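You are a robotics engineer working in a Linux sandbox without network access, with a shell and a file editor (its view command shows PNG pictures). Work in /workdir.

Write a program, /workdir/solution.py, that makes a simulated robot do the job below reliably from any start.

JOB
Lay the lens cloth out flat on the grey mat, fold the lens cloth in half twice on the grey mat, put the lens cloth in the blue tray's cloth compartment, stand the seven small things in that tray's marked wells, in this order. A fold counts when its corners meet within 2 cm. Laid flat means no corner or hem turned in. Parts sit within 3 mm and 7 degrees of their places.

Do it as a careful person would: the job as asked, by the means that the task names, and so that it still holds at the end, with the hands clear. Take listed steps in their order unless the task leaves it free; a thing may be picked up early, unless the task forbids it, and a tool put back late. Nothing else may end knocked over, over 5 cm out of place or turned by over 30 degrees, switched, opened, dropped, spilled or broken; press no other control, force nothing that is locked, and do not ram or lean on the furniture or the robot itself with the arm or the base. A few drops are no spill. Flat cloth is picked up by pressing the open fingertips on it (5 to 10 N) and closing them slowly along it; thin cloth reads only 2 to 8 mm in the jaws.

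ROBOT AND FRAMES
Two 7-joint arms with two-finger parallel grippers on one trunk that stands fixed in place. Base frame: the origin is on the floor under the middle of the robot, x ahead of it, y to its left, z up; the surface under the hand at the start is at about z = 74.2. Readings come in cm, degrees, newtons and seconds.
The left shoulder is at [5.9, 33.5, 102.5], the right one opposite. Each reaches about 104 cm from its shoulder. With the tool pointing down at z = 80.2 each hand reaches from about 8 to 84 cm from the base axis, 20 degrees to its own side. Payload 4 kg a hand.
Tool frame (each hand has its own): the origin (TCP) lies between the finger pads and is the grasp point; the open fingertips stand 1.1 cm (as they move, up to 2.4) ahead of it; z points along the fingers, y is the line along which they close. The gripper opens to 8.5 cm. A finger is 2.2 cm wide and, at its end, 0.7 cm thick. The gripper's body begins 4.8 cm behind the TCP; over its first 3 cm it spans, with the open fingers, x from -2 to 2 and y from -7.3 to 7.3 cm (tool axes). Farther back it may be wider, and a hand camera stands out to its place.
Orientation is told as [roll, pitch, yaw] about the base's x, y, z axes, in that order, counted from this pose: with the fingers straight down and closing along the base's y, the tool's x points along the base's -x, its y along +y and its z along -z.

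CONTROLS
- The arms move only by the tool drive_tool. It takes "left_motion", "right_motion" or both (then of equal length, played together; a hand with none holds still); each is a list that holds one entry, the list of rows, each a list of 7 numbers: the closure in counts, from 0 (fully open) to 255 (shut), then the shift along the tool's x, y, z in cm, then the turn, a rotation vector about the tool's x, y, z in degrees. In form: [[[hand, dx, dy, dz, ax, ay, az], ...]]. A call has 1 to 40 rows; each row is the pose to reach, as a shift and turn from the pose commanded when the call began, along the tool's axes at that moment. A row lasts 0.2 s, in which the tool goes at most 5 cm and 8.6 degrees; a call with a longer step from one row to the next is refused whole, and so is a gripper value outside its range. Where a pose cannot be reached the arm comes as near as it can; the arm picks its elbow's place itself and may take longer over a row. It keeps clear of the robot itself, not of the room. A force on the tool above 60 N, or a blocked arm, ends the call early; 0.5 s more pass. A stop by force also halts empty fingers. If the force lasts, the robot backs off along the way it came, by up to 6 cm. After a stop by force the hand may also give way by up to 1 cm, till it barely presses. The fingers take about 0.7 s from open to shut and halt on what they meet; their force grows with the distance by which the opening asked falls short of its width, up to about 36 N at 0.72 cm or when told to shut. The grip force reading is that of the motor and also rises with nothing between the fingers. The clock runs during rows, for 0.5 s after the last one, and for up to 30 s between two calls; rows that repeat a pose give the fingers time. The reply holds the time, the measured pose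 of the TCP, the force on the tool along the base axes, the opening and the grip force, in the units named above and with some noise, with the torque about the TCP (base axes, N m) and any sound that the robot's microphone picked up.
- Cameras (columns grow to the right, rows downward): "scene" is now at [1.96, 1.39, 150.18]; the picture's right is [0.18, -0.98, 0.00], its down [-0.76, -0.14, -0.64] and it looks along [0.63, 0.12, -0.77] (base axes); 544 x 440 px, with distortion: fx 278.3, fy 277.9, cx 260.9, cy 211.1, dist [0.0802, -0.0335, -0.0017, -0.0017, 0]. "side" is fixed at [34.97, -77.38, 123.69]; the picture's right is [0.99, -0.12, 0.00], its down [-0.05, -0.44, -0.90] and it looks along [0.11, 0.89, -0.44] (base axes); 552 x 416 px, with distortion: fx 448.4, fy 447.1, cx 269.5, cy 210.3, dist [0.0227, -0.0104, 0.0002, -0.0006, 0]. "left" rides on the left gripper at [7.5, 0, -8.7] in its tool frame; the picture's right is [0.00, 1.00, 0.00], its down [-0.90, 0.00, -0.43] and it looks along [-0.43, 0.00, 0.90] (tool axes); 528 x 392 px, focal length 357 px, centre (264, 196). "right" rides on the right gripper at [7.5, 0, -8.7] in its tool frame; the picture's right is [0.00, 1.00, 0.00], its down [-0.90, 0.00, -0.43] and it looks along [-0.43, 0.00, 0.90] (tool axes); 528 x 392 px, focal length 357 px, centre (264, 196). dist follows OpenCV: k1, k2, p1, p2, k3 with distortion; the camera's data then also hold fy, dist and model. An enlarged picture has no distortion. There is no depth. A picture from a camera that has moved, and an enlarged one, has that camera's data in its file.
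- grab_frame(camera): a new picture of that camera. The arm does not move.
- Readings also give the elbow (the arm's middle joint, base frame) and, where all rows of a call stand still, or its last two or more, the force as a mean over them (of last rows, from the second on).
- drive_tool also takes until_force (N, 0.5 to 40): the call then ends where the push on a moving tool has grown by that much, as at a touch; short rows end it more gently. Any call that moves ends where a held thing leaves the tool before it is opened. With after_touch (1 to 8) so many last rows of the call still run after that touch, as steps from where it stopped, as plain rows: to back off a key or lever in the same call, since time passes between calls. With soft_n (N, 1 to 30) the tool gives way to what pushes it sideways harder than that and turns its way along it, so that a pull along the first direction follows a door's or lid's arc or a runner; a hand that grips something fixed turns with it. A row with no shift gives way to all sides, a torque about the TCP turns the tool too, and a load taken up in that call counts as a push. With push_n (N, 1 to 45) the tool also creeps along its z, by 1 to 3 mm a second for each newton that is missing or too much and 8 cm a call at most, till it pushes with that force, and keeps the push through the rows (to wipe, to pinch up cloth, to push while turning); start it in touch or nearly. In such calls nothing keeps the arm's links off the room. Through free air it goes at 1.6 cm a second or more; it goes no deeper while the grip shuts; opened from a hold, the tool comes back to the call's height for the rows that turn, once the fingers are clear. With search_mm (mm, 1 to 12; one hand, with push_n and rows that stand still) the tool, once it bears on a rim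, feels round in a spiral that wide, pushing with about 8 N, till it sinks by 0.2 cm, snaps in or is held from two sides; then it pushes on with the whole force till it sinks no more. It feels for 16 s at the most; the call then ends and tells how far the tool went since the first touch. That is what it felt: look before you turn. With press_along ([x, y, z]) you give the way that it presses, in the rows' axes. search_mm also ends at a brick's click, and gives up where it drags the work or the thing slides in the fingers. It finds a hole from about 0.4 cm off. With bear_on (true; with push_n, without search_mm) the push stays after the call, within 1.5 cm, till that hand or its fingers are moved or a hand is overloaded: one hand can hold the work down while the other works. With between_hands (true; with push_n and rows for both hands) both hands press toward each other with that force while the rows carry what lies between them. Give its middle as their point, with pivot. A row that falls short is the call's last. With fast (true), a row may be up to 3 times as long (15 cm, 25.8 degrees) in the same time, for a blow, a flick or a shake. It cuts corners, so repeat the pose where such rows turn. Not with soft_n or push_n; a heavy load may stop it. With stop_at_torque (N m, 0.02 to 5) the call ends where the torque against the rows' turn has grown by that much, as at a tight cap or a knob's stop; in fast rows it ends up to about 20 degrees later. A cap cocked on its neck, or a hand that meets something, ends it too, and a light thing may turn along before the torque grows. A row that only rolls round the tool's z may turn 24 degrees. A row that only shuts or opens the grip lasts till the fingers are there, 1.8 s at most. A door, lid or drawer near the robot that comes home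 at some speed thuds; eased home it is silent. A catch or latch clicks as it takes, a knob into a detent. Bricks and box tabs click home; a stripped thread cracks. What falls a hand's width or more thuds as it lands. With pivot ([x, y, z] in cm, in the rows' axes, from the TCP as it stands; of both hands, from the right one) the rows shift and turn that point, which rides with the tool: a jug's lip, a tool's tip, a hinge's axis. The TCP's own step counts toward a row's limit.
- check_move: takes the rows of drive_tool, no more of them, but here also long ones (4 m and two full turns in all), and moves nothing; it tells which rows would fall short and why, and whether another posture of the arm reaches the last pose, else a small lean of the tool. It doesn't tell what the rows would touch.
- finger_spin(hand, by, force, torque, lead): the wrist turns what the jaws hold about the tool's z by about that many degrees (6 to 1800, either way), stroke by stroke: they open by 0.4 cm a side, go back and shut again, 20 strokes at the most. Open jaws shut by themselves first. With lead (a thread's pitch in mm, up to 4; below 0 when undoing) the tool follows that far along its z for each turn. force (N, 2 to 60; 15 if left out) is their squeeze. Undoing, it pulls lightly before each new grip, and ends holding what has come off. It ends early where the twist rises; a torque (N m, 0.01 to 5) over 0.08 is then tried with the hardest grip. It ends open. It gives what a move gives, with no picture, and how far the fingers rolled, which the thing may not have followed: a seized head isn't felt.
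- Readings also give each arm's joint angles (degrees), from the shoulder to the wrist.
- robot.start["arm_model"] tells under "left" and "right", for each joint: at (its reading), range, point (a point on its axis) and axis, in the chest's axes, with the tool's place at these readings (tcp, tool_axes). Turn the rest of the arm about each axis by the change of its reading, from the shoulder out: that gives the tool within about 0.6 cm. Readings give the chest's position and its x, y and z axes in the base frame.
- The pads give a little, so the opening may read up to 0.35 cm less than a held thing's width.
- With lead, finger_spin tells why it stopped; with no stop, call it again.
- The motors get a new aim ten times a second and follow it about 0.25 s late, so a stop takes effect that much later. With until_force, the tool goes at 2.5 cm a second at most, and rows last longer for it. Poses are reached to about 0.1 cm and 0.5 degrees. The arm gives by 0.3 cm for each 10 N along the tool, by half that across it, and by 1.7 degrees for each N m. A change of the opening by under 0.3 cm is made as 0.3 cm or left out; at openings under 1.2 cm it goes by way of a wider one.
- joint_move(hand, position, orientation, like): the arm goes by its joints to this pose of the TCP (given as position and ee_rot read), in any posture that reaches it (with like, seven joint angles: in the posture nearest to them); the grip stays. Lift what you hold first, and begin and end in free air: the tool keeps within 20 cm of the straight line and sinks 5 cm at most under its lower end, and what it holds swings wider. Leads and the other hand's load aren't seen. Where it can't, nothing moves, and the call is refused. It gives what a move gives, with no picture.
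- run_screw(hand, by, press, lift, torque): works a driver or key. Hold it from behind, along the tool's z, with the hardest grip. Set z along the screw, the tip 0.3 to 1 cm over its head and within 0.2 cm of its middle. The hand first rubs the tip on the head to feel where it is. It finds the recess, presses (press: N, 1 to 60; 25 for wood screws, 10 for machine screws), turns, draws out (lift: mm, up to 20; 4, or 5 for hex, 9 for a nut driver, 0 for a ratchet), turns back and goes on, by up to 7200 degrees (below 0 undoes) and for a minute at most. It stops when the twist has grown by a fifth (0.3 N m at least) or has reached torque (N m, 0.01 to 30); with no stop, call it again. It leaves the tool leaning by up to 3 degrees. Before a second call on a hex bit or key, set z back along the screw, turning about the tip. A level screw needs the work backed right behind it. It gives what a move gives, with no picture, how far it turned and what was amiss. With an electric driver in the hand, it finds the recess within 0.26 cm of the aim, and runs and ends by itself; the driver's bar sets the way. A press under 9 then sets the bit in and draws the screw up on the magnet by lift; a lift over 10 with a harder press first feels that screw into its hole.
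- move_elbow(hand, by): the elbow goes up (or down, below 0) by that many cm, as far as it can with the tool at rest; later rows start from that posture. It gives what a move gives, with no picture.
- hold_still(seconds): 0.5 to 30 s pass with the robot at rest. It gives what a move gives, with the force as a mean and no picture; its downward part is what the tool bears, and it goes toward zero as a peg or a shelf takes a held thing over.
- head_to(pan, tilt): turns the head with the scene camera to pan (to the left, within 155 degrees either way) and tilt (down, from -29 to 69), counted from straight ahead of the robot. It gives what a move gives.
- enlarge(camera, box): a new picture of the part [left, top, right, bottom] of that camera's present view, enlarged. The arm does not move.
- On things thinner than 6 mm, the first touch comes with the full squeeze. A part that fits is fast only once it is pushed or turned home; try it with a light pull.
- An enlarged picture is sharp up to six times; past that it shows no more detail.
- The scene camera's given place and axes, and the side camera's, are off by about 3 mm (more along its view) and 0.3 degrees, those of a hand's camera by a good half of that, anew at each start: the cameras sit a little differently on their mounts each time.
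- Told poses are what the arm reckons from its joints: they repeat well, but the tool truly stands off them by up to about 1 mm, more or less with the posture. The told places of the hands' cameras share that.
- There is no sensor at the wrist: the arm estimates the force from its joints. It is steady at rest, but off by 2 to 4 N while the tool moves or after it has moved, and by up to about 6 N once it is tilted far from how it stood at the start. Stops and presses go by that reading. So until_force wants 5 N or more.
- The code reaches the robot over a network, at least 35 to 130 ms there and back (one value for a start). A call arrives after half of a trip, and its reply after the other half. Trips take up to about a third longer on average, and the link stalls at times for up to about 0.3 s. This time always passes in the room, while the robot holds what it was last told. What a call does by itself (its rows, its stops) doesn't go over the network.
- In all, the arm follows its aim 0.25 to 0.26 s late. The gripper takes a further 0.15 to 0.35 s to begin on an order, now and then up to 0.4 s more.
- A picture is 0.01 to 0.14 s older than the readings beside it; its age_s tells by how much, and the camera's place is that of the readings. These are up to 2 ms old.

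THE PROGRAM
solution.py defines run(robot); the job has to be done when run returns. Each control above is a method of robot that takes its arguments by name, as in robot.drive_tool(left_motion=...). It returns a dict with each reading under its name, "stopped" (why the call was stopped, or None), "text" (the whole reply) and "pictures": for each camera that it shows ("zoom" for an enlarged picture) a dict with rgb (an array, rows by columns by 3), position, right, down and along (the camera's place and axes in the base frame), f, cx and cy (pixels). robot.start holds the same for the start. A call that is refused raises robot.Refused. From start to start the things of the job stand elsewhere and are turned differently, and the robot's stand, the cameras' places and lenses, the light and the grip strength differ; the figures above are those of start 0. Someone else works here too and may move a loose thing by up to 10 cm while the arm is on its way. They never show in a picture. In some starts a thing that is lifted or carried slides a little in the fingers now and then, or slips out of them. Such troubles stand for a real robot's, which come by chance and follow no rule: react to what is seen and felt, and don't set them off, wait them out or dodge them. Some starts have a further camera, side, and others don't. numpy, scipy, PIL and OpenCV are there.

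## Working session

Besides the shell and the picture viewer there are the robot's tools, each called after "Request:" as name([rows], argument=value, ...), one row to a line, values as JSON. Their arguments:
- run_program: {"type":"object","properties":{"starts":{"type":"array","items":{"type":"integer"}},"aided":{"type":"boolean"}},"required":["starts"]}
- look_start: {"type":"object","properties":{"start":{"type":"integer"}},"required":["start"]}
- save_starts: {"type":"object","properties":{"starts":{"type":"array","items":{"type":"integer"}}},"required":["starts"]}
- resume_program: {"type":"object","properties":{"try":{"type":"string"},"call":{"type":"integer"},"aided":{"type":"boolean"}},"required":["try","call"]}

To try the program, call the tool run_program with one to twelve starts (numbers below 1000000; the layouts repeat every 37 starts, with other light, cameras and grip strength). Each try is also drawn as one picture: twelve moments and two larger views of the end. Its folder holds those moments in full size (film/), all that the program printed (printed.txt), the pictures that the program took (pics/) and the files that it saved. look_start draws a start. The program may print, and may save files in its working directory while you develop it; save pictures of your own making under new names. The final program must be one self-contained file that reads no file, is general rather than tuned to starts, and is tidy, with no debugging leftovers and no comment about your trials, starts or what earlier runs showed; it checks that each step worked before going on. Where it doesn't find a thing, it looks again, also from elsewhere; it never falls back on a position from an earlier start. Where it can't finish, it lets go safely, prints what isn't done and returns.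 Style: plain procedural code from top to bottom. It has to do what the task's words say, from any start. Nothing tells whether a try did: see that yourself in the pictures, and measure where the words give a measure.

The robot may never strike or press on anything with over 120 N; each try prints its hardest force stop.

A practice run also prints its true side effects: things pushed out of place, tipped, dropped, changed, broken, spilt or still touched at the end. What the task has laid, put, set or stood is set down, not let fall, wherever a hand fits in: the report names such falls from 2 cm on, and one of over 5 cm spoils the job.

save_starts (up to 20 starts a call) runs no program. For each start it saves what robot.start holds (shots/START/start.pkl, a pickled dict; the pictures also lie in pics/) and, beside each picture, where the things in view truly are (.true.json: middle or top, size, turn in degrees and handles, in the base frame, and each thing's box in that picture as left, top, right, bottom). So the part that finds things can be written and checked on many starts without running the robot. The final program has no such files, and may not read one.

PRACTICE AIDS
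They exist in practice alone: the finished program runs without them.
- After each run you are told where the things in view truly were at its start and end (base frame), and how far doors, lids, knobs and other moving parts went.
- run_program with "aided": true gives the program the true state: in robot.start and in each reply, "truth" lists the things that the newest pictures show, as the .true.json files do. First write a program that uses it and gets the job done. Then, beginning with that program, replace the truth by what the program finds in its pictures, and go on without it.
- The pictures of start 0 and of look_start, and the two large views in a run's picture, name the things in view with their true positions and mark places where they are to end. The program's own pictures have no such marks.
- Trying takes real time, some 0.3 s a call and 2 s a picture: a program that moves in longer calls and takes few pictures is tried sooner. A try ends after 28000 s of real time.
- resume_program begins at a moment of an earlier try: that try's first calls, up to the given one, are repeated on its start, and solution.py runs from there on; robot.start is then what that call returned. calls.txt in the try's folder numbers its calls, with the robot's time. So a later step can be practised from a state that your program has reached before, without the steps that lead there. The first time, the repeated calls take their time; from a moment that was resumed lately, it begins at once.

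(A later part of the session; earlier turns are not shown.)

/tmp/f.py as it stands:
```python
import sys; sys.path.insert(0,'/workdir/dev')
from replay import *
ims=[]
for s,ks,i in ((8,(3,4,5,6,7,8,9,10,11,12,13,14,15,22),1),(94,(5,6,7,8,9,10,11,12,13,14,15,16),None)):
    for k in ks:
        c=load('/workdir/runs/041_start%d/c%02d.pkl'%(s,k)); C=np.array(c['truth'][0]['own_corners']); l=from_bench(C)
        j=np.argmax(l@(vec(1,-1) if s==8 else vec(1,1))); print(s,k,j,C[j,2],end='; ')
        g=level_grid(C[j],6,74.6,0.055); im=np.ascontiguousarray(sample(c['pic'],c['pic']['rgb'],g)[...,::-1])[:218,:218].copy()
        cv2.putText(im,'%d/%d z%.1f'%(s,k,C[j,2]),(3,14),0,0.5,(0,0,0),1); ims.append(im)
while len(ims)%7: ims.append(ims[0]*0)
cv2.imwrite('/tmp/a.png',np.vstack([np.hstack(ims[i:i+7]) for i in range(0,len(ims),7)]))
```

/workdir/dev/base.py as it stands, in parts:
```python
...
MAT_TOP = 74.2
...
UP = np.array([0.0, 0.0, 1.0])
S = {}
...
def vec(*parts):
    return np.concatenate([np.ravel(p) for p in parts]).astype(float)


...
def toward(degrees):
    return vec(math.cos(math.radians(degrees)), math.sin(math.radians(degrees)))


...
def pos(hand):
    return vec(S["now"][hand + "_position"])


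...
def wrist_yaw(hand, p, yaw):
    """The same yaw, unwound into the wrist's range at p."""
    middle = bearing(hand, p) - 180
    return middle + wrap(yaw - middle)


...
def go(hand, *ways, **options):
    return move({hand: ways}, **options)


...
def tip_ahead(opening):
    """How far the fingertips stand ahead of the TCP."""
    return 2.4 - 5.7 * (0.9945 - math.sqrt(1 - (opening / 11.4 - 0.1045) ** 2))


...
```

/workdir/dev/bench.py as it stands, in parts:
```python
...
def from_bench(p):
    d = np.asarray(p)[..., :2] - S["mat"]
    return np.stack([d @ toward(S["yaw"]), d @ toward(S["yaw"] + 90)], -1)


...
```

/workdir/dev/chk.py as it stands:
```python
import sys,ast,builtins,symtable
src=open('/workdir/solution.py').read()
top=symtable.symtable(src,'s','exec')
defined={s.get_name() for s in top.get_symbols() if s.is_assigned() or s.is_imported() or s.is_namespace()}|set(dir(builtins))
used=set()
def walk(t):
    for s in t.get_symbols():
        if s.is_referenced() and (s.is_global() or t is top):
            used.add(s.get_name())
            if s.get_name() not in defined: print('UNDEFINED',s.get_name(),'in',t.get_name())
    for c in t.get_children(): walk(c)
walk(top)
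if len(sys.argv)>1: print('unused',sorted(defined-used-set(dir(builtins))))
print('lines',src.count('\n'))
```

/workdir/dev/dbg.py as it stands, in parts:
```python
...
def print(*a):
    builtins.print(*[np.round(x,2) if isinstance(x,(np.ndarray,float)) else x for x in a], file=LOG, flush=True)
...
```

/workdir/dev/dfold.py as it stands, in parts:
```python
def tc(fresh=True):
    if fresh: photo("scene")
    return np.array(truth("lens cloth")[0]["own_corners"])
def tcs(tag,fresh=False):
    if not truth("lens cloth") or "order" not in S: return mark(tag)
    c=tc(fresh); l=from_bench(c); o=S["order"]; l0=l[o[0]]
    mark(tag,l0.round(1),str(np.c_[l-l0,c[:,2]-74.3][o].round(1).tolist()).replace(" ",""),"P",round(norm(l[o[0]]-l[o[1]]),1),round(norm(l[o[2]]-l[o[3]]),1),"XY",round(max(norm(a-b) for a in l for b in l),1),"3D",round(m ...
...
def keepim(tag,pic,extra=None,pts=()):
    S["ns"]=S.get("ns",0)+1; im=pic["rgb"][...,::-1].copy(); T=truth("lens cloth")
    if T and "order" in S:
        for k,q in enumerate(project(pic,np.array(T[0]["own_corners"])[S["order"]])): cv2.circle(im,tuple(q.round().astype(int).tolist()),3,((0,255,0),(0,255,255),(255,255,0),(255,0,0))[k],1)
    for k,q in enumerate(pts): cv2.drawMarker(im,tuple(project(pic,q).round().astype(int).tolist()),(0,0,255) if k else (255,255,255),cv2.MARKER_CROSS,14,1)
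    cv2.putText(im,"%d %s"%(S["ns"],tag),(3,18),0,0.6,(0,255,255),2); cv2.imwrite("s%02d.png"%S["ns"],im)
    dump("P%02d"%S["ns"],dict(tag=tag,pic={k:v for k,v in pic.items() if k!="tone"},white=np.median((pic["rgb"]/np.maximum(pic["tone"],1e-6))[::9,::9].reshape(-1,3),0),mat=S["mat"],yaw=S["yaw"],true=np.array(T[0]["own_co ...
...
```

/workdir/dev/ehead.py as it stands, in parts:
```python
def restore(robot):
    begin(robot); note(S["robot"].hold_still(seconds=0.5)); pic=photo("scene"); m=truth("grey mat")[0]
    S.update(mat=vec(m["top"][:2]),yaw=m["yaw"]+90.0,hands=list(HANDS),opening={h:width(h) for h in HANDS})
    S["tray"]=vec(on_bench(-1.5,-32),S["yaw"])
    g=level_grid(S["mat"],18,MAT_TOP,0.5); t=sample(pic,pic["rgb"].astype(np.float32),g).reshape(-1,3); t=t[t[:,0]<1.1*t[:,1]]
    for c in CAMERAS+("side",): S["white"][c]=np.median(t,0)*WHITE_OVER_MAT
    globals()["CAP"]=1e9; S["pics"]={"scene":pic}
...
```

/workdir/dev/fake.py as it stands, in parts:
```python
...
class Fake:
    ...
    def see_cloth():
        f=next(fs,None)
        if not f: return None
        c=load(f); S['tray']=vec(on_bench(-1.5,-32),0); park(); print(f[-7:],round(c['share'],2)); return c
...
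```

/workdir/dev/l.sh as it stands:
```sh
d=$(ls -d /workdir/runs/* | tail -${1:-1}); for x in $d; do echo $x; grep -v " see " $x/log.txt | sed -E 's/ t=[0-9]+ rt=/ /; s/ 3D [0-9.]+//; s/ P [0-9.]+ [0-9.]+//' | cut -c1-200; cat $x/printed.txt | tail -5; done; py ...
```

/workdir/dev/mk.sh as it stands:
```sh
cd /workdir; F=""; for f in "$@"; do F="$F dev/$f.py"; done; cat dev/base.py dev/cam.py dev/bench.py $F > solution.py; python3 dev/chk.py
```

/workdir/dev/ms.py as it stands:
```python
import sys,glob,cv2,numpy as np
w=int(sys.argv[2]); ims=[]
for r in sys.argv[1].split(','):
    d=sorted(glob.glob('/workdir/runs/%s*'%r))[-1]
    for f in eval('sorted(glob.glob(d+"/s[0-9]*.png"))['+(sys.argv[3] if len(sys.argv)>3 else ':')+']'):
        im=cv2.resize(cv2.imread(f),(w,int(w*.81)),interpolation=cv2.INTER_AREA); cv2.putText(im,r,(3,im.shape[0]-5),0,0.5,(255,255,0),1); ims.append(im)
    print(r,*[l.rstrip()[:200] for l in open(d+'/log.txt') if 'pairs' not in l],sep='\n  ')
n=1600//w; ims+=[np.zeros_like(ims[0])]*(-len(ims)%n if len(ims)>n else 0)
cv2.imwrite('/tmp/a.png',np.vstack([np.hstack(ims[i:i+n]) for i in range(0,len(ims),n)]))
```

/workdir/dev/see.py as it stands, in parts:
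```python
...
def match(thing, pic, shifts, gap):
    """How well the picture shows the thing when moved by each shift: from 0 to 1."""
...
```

View /tmp/a.png

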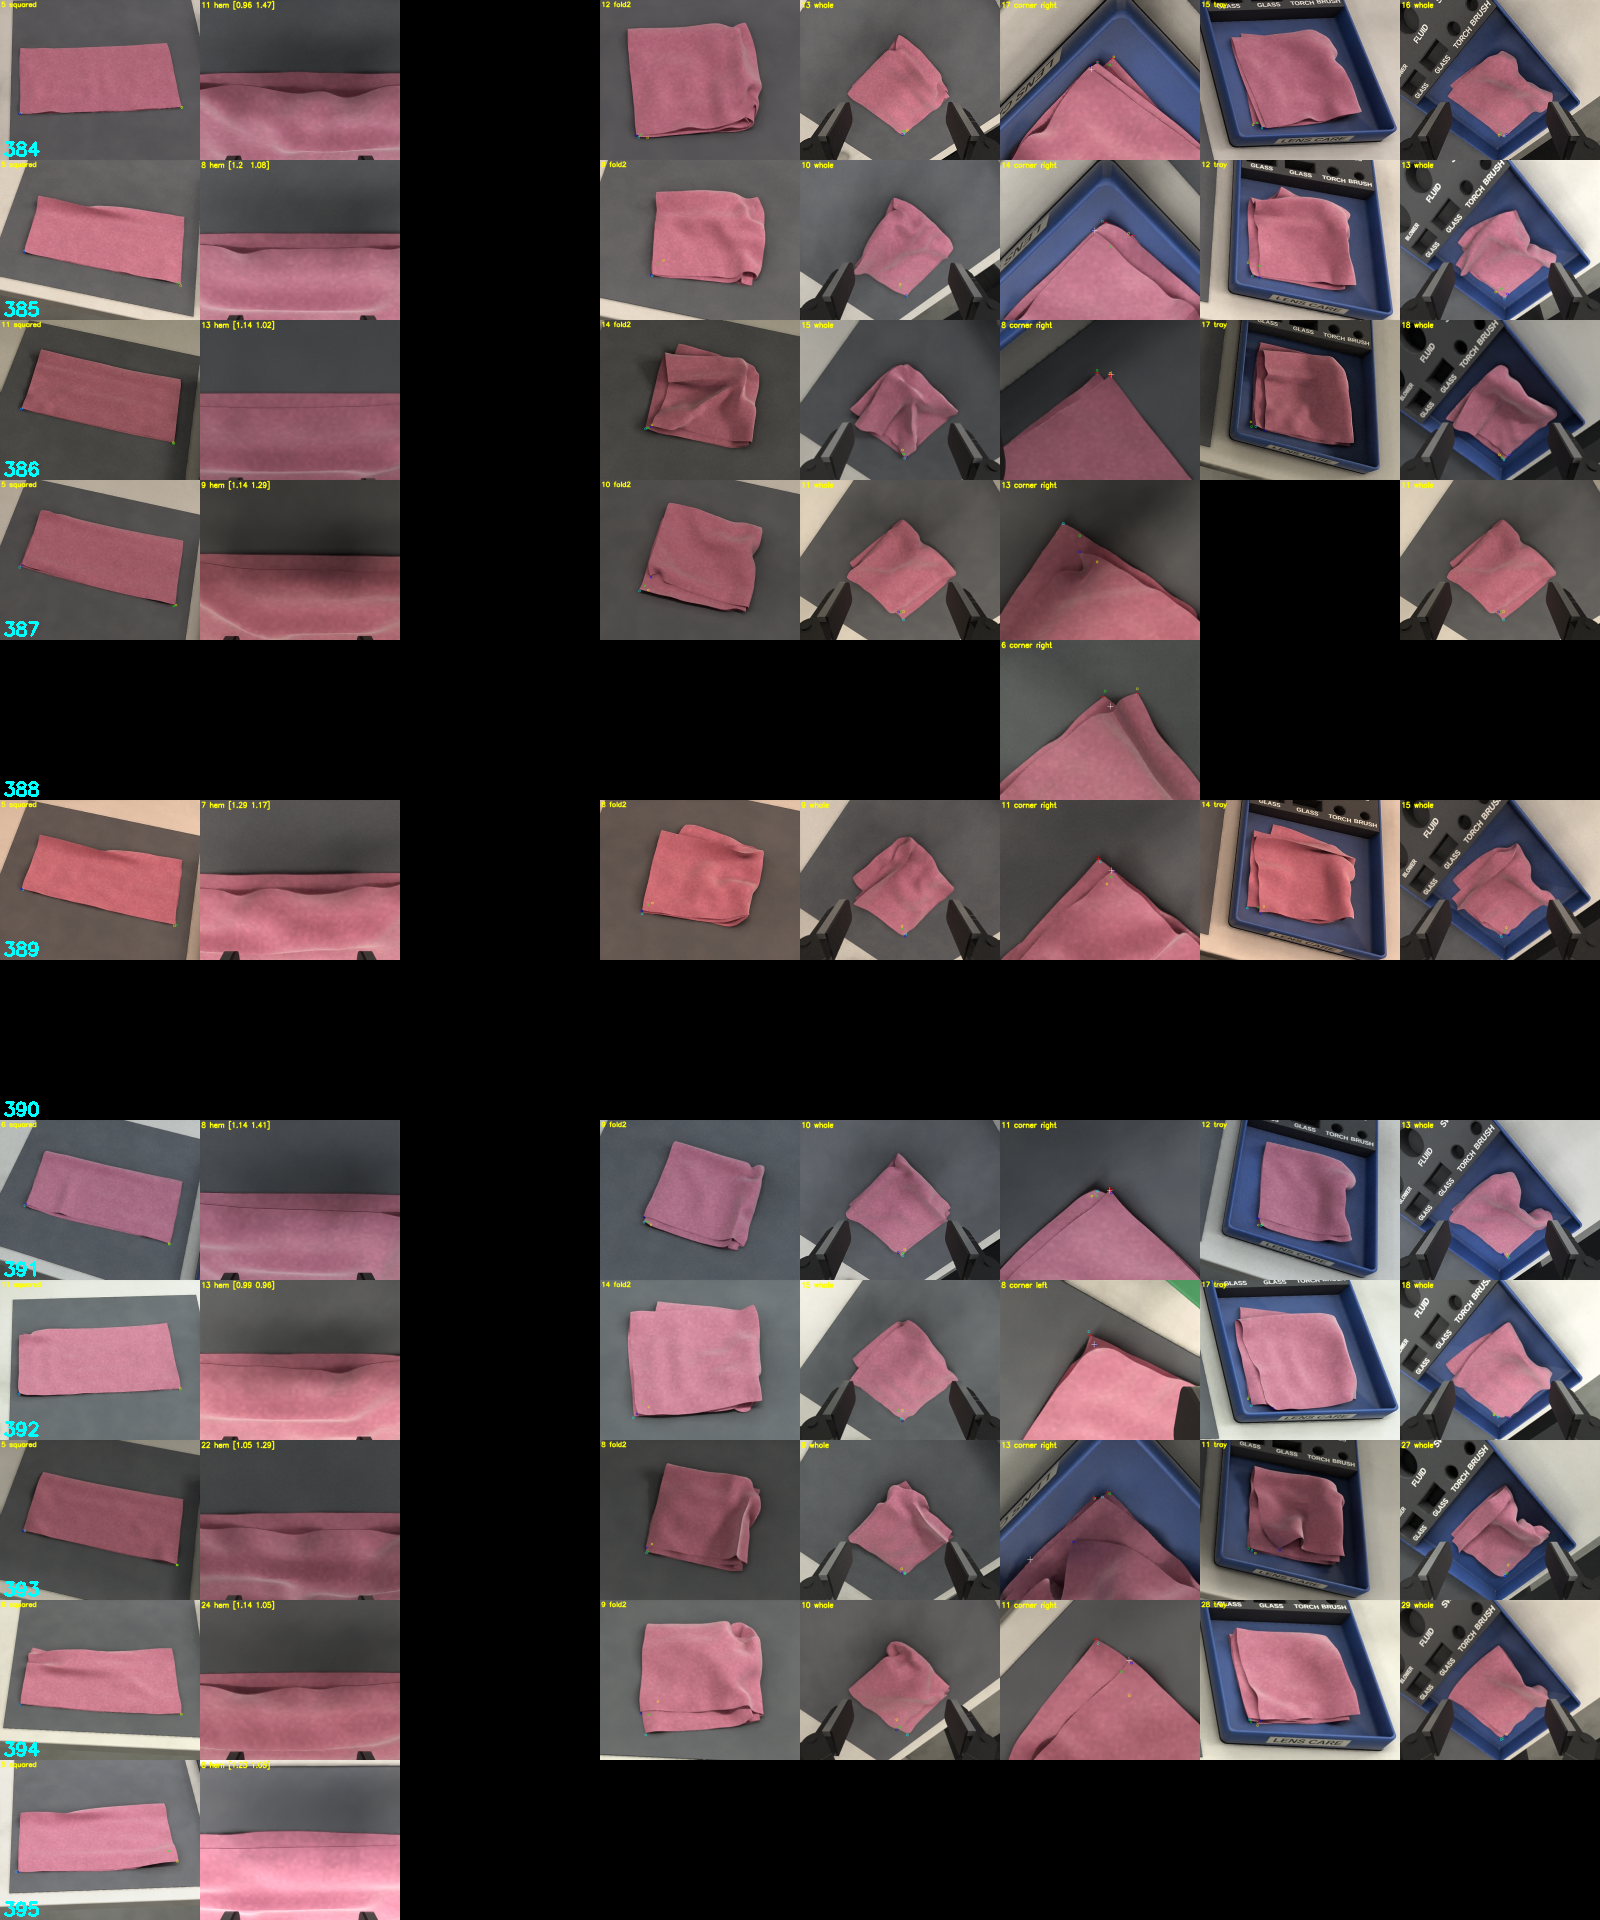

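```bash
cd /workdir; cat > dev/e54.py <<'E'
def probe(hand,xy,yaw,floor):
    p=vec(xy,floor+tip_ahead(0))
    go(hand,dict(p=vec(pos(hand)[:2],p[2]+3)),dict(p=p+3*UP,yaw=wrist_yaw(hand,p,yaw),lean=(0,0),opening=0),dict(p=p+0.6*UP,step=1),rest=1)
    f0=S["now"][hand+"_ft_force"][2]; out=[]
    for dz in (0.15,0.0,-0.15):
        go(hand,dict(p=p+dz*UP,step=0.15),rest=3); out.append((round(pos(hand)[2]-p[2],3),round(S["now"][hand+"_ft_force"][2]-f0,1)))
    return out
def run(robot):
    restore(robot); c=tc(False); l=from_bench(c); S["order"]=[0,1,2,3]
    cloth=see_cloth(); tcs("start"); keepim("start",cloth["pic"]); c=tc(False)[:,:2]
    a,l=toward(S["yaw"]),toward(S["yaw"]+90)
    X0,Y0=(c@a).min(),(c@l).max(); print("corners in",np.c_[c@a-X0,Y0-c@l].round(2).tolist())
    go("right",dict(p=vec(X0*a+Y0*l,90),opening=0))
    for u,v in ((-1,-1),(5,5),(3,3),(2,2),(1.5,1.5),(1,1),(.6,.6),(.6,3),(3,.6),(3,3),(1.5,1.5),(-1,-1)):
        xy=(X0+u-0.7)*a+(Y0-v+1.1)*l
        print("probe",u,v,"n",int(((c@a-X0<u)&(Y0-c@l<v)).sum()),probe("right",xy,S["yaw"]+90,MAT_TOP))
    cloth=see_cloth(); tcs("end"); keepim("end",cloth["pic"])
E
sh dev/mk.sh see things cloth fold main dbg dcloth dfold ehead e54
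```

```text
lines 1826
```

Request:
resume_program(try="061_start40", call=187, aided=true)

```text
start 40: the program ran to its end; ended at 472 s after 59 calls; force stops 0; side effects: none; picture: runs/078_start40/film.png
truly, at the start (base frame, cm): lens cloth middle [67.0, 28.2, 75.9], its own corners [[61.4, 36.9, 74.1], [68.5, 30.5, 74.1], [72.9, 15.4, 74.1], [63.7, 25.0, 76.2]], 20% lying open; grey mat top [51.5, -5.5, 74.2], turned -90.0 degrees; blue tray's cloth compartment top [44.8, -37.5, 74.4], turned -90.0 degrees; air blower middle [49.9, 32.1, 79.2], turned -85.0 degrees; lens fluid bottle middle [42.6, 27.9, 78.6], turned -23.0 degrees; swab tube middle [37.2, 18.6, 78.5], turned -102.0 degrees; pen torch middle [35.2, 23.0, 78.1], turned -118.0 degrees; lens brush middle [44.2, 23.0, 78.4], turned -74.0 degrees; cover glass box middle [48.1, 17.1, 76.5], turned -14.0 degrees; cover glass box middle [37.0, 38.6, 76.5], turned 97.0 degrees
truly, at the end (base frame, cm): lens cloth middle [48.2, -4.9, 74.5], its own corners [[41.1, 1.4, 74.3], [41.3, 1.9, 74.3], [40.9, 1.8, 74.3], [41.2, 2.1, 74.4]], 26% lying open; grey mat top [51.5, -5.5, 74.2], turned -90.0 degrees; blue tray's cloth compartment top [44.8, -37.5, 74.4], turned -90.0 degrees; air blower middle [49.9, 32.1, 79.2], turned -85.0 degrees; lens fluid bottle middle [42.6, 27.9, 78.6], turned -23.0 degrees; swab tube middle [37.2, 18.6, 78.5], turned -102.0 degrees; pen torch middle [35.2, 23.0, 78.1], turned -118.0 degrees; lens brush middle [44.2, 23.0, 78.4], turned -74.0 degrees; cover glass box middle [48.1, 17.1, 76.5], turned -14.0 degrees; cover glass box middle [37.0, 38.6, 76.5], turned 97.0 degrees; lens care tray middle [50.0, -37.5, 75.7], turned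 -90.0 degrees
```

```bash
cd /workdir; sh dev/l.sh 1 400; cat > dev/t_act.py <<'E'
import glob,re,ast,numpy as np,collections
T=collections.defaultdict(list)
for d in sorted(glob.glob('runs/069*')+glob.glob('runs/071*')+glob.glob('runs/075*')):
    seq=[];act='';last=None;line=''
    for l in open(d+'/log.txt'):
        m=re.match(r'#\d+ t=\d+ rt=(\d+) see \d+ share ([\d.]+) size \[ *([\d.]+) +([\d.]+) *\] gaps \[(.*?)\]',l)
        if m:
            rt,sh=int(m[1]),float(m[2]); g=max(map(float,m[5].split()))
            if act!='F': line+=' %s%d'%(act,round(sh*100))
            act='.' if act!='F' else 'F'
        elif 'brush' in l and act!='F': act='b'
        elif '  drag' in l and act not in('b','F'): act='d'
        elif 'two:' in l and act!='F': act='T' if abs(float(l.split()[1]))<50 else 'Q'
        elif re.match(r'   lay \[[\d.]+\]',l) and act!='F': act='o'
        elif 'FLAT' in l: act='F'; line+=' FLAT@%s'%re.search(r'rt=(\d+)',l)[1]
        elif 'RESULT' in l: act='R'
    print(d[5:8],d[-3:],line)
E
python3 dev/t_act.py
```

```text
/workdir/runs/078_start40
   settle right
#7 25 start [-10.4   6.9] [[0.0,0.0,0.0],[0.0,0.5,0.0],[0.2,0.6,0.1],[0.6,0.7,0.1]] XY 0.9 top 75.8
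corners in [[0.0, 0.7], [0.0, 0.2], [0.2, 0.1], [0.6, 0.0]]
probe -1 -1 n 0 [(np.float64(0.18), 0.6), (np.float64(-0.04), 1.2), (np.float64(-0.06), 3.0)]
probe 5 5 n 4 [(np.float64(0.2), 0.8), (np.float64(0.17), 3.1), (np.float64(0.15), 9.2)]
probe 3 3 n 4 [(np.float64(0.23), 1.8), (np.float64(0.24), 5.3), (np.float64(0.22), 12.8)]
probe 2 2 n 4 [(np.float64(0.22), 1.0), (np.float64(0.21), 4.3), (np.float64(0.19), 11.5)]
probe 1.5 1.5 n 4 [(np.float64(0.19), -0.3), (np.float64(0.18), 2.8), (np.float64(0.17), 8.0)]
probe 1 1 n 4 [(np.float64(0.14), -0.9), (np.float64(0.1), 0.1), (np.float64(0.09), 3.6)]
probe 0.6 0.6 n 2 [(np.float64(-0.07), -2.5), (np.float64(-0.04), -3.3), (np.float64(-0.04), -1.1)]
probe 0.6 3 n 3 [(np.float64(0.22), 2.4), (np.float64(0.2), 5.7), (np.float64(0.18), 11.5)]
probe 3 0.6 n 3 [(np.float64(0.19), 0.0), (np.float64(0.18), 3.2), (np.float64(0.16), 8.4)]
probe 3 3 n 4 [(np.float64(0.22), -0.1), (np.float64(0.23), 3.8), (np.float64(0.22), 11.1)]
probe 1.5 1.5 n 4 [(np.float64(0.2), 2.1), (np.float64(0.2), 6.0), (np.float64(0.19), 11.6)]
probe -1 -1 n 0 [(np.float64(-0.05), -3.5), (np.float64(-0.04), -5.2), (np.float64(-0.05), -3.2)]
#59 339 end [-10.4   6.9] [[0.0,0.0,0.0],[0.2,0.5,0.0],[-0.2,0.4,0.0],[0.1,0.7,0.1]] XY 0.7 top 75.9
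069 370  23 o44 T52 T39 T48 T39 Q36 Q46 Q52 T36 T32
069 371  21 o36 T50 .54 T67 T69 d86 d89 d92 d94 d94 T92 T85 d97 T94 d97 FLAT@1337
069 372  20 o33 T82 d96 FLAT@387
069 373  21 o30 Q43 T46 T46 Q50 T80 d93 d95 FLAT@1153
069 374  20 o18 T15 o37 T70 d95 d96 d96 T90 d97 d97 FLAT@1083
069 376  19 o30 T59 .61 Q67 T89 d96 d97 FLAT@730
069 377  22 o37 T57 T39 T69 d79 d70 d77 d73 d82 d70 d86 d86 T76 d84 d95 d95 d96 d95 T85 d96
069 378  21 o30 T88 d91 d93 d96 d96 d97 d98 T86 d97 d97 T91 d98 d98 d98 .91 T91 d98 d98 d98 T84
069 379  20 o41 T73 d88 d50 T41 T60 Q58 o49 T44 Q52 Q69 d77
069 380  20 o36 T51 T40 T94 d92 d90 d96 d92 d97 d99 d99 d98 FLAT@902
069 382  24 o33 T58 T85 d91 d91 T63 T80 d86 d92 d92 T92 d97 d97 FLAT@1169
069 383  19 o27 T35 T51 Q56 T33 T54 Q69 d89 d76 d96 FLAT@1337
071 384  19 o36 T50 T42 Q84 d96 b96 FLAT@721
071 385  22 o30 T86 d95 FLAT@444
071 386  20 o26 T42 T76 d93 b90 d94 d98 FLAT@673 R49 T85 d98 d98 FLAT@1034
071 387  21 o27 T42 T64 T70 d91 b83 b83 d89 d92 d90 d91 b78 d75 b75 T92 d97 b97 b94 d95 b96 T87 d97 b96 b97 T91 d97 FLAT@1922 R26 o32 T33 T36 T78 d91 T87
071 388  27 o54 T68 d74 d78 d79 T66 T62 T72 d80 d78 d79 d80 b75 b80 d82 d82 d82 b77 d77 T63 Q78 d84 d85 d85 d87 d94 T88 d96 FLAT@2007 R48 T68 d93 d93 b94 b94 d97 b92 T87 d97 FLAT@2722 R47 T75 d87 b87 d91
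071 389  20 o36 Q51 Q63 T64 T90 d97 FLAT@796
071 390  25 o39 T38 T66 T65 T82 d94 d94 b90 d93 d96 d98 b95 d98 FLAT@1045 R46 T88 d97 d98 FLAT@1373 R25 o34 T44 T33 T69 d96 b96 d96 FLAT@2121 R45 T68 T84 d97 b97 b97 .90 T72 d93 d94 b94 b91 T94 d98 b98 b97
071 391  21 o29 T50 T70 d79 b79 b78 d78 d81 d85 d83 d89 d92 d93 b90 T83 d97 b98 b98 FLAT@1236
071 392  21 o40 Q33 T40 T81 d93 d97 FLAT@862 R48 T77 d84 d85 d89 b87 d98 b98 d99 FLAT@1456 R26 o32 T37 Q33 Q63 T69 d74 d80 d95 FLAT@2867
071 393  22 o33 T69 d82 d92 b95 d96 d96 b98 FLAT@635 R24 o50 T80 d88 d93 b93 d97 d97 d98 FLAT@1620
071 394  22 o28 T57 T80 d92 b92 d96 b96 FLAT@607 R25 o32 T53 T60 T85 d93 b91 b92 d97 FLAT@1834
071 395  20 o35 T75 d77 d84 d87 d93 b94 T92 d98 FLAT@763 R39 T44 T43 Q54 T41 Q65 T71 d89 b88 d96 d96 b93 T87 d96 b95 d97 d96 b93 T75 d89 b88 d89 b82 d80 .77 T89 d94 b91 d85
075 407  23 o40 T48 T34 T50 Q71 d85 d86 d88 d94 d95 b71 d92 b83 d90 d96 d98 FLAT@1863 R28 o35 T33
075 413  20 o27 T54 T79 d77 d76 d79 b73 d74 d82 d89 b91 d95 T85 d97 b87 b85 d88 d94 T88 d96 FLAT@2026
075 414  22 o30 T40 T90 d97 FLAT@882 R24 o21 o34 T43 T53 Q53 T39
075 417  20 o35 T55 T48 Q47 Q73 d91 d92 b86 d92 b94 T93 d97 b98 FLAT@1933
075 418  23 o57 T72 d76 d77 d82 d83 d81 b75 d81 d82 d80 d81 b80 b81 b68 T74 d75 d77 d76 d81 d78 d80 d83 d82 d75
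075 420  19 o31 T52 T68 T67 T68 d87 b30 o41 Q41 T38 T67
075 423  20 o28 T52 Q74 d87 b93 d95 d96 FLAT@1027 R25
075 428  21 o33 T48 Q58 T72 d76 d76 d80 d87 b72 d86 d92 d92 b86 d90 d91 d92 T92 d98 FLAT@1953
075 433  20 o28 T93 T86 d98 FLAT@779 R25 o51 T76
075 436  19 o28 T72 d81 b80 d87 b70 d93 T86 d98 FLAT@1127 R36 o39 T52
075 437  20 o31 T50 T82 d97 FLAT@774 R33 o35 T36 T34 T44 T75 d90 d94 b81 d90 d94
075 442  19 o42 T38 T64 Q72 d91 b80 d91 b83 d91 d94 b78 d94 d97 b33 T57 Q76 d83 d89
```

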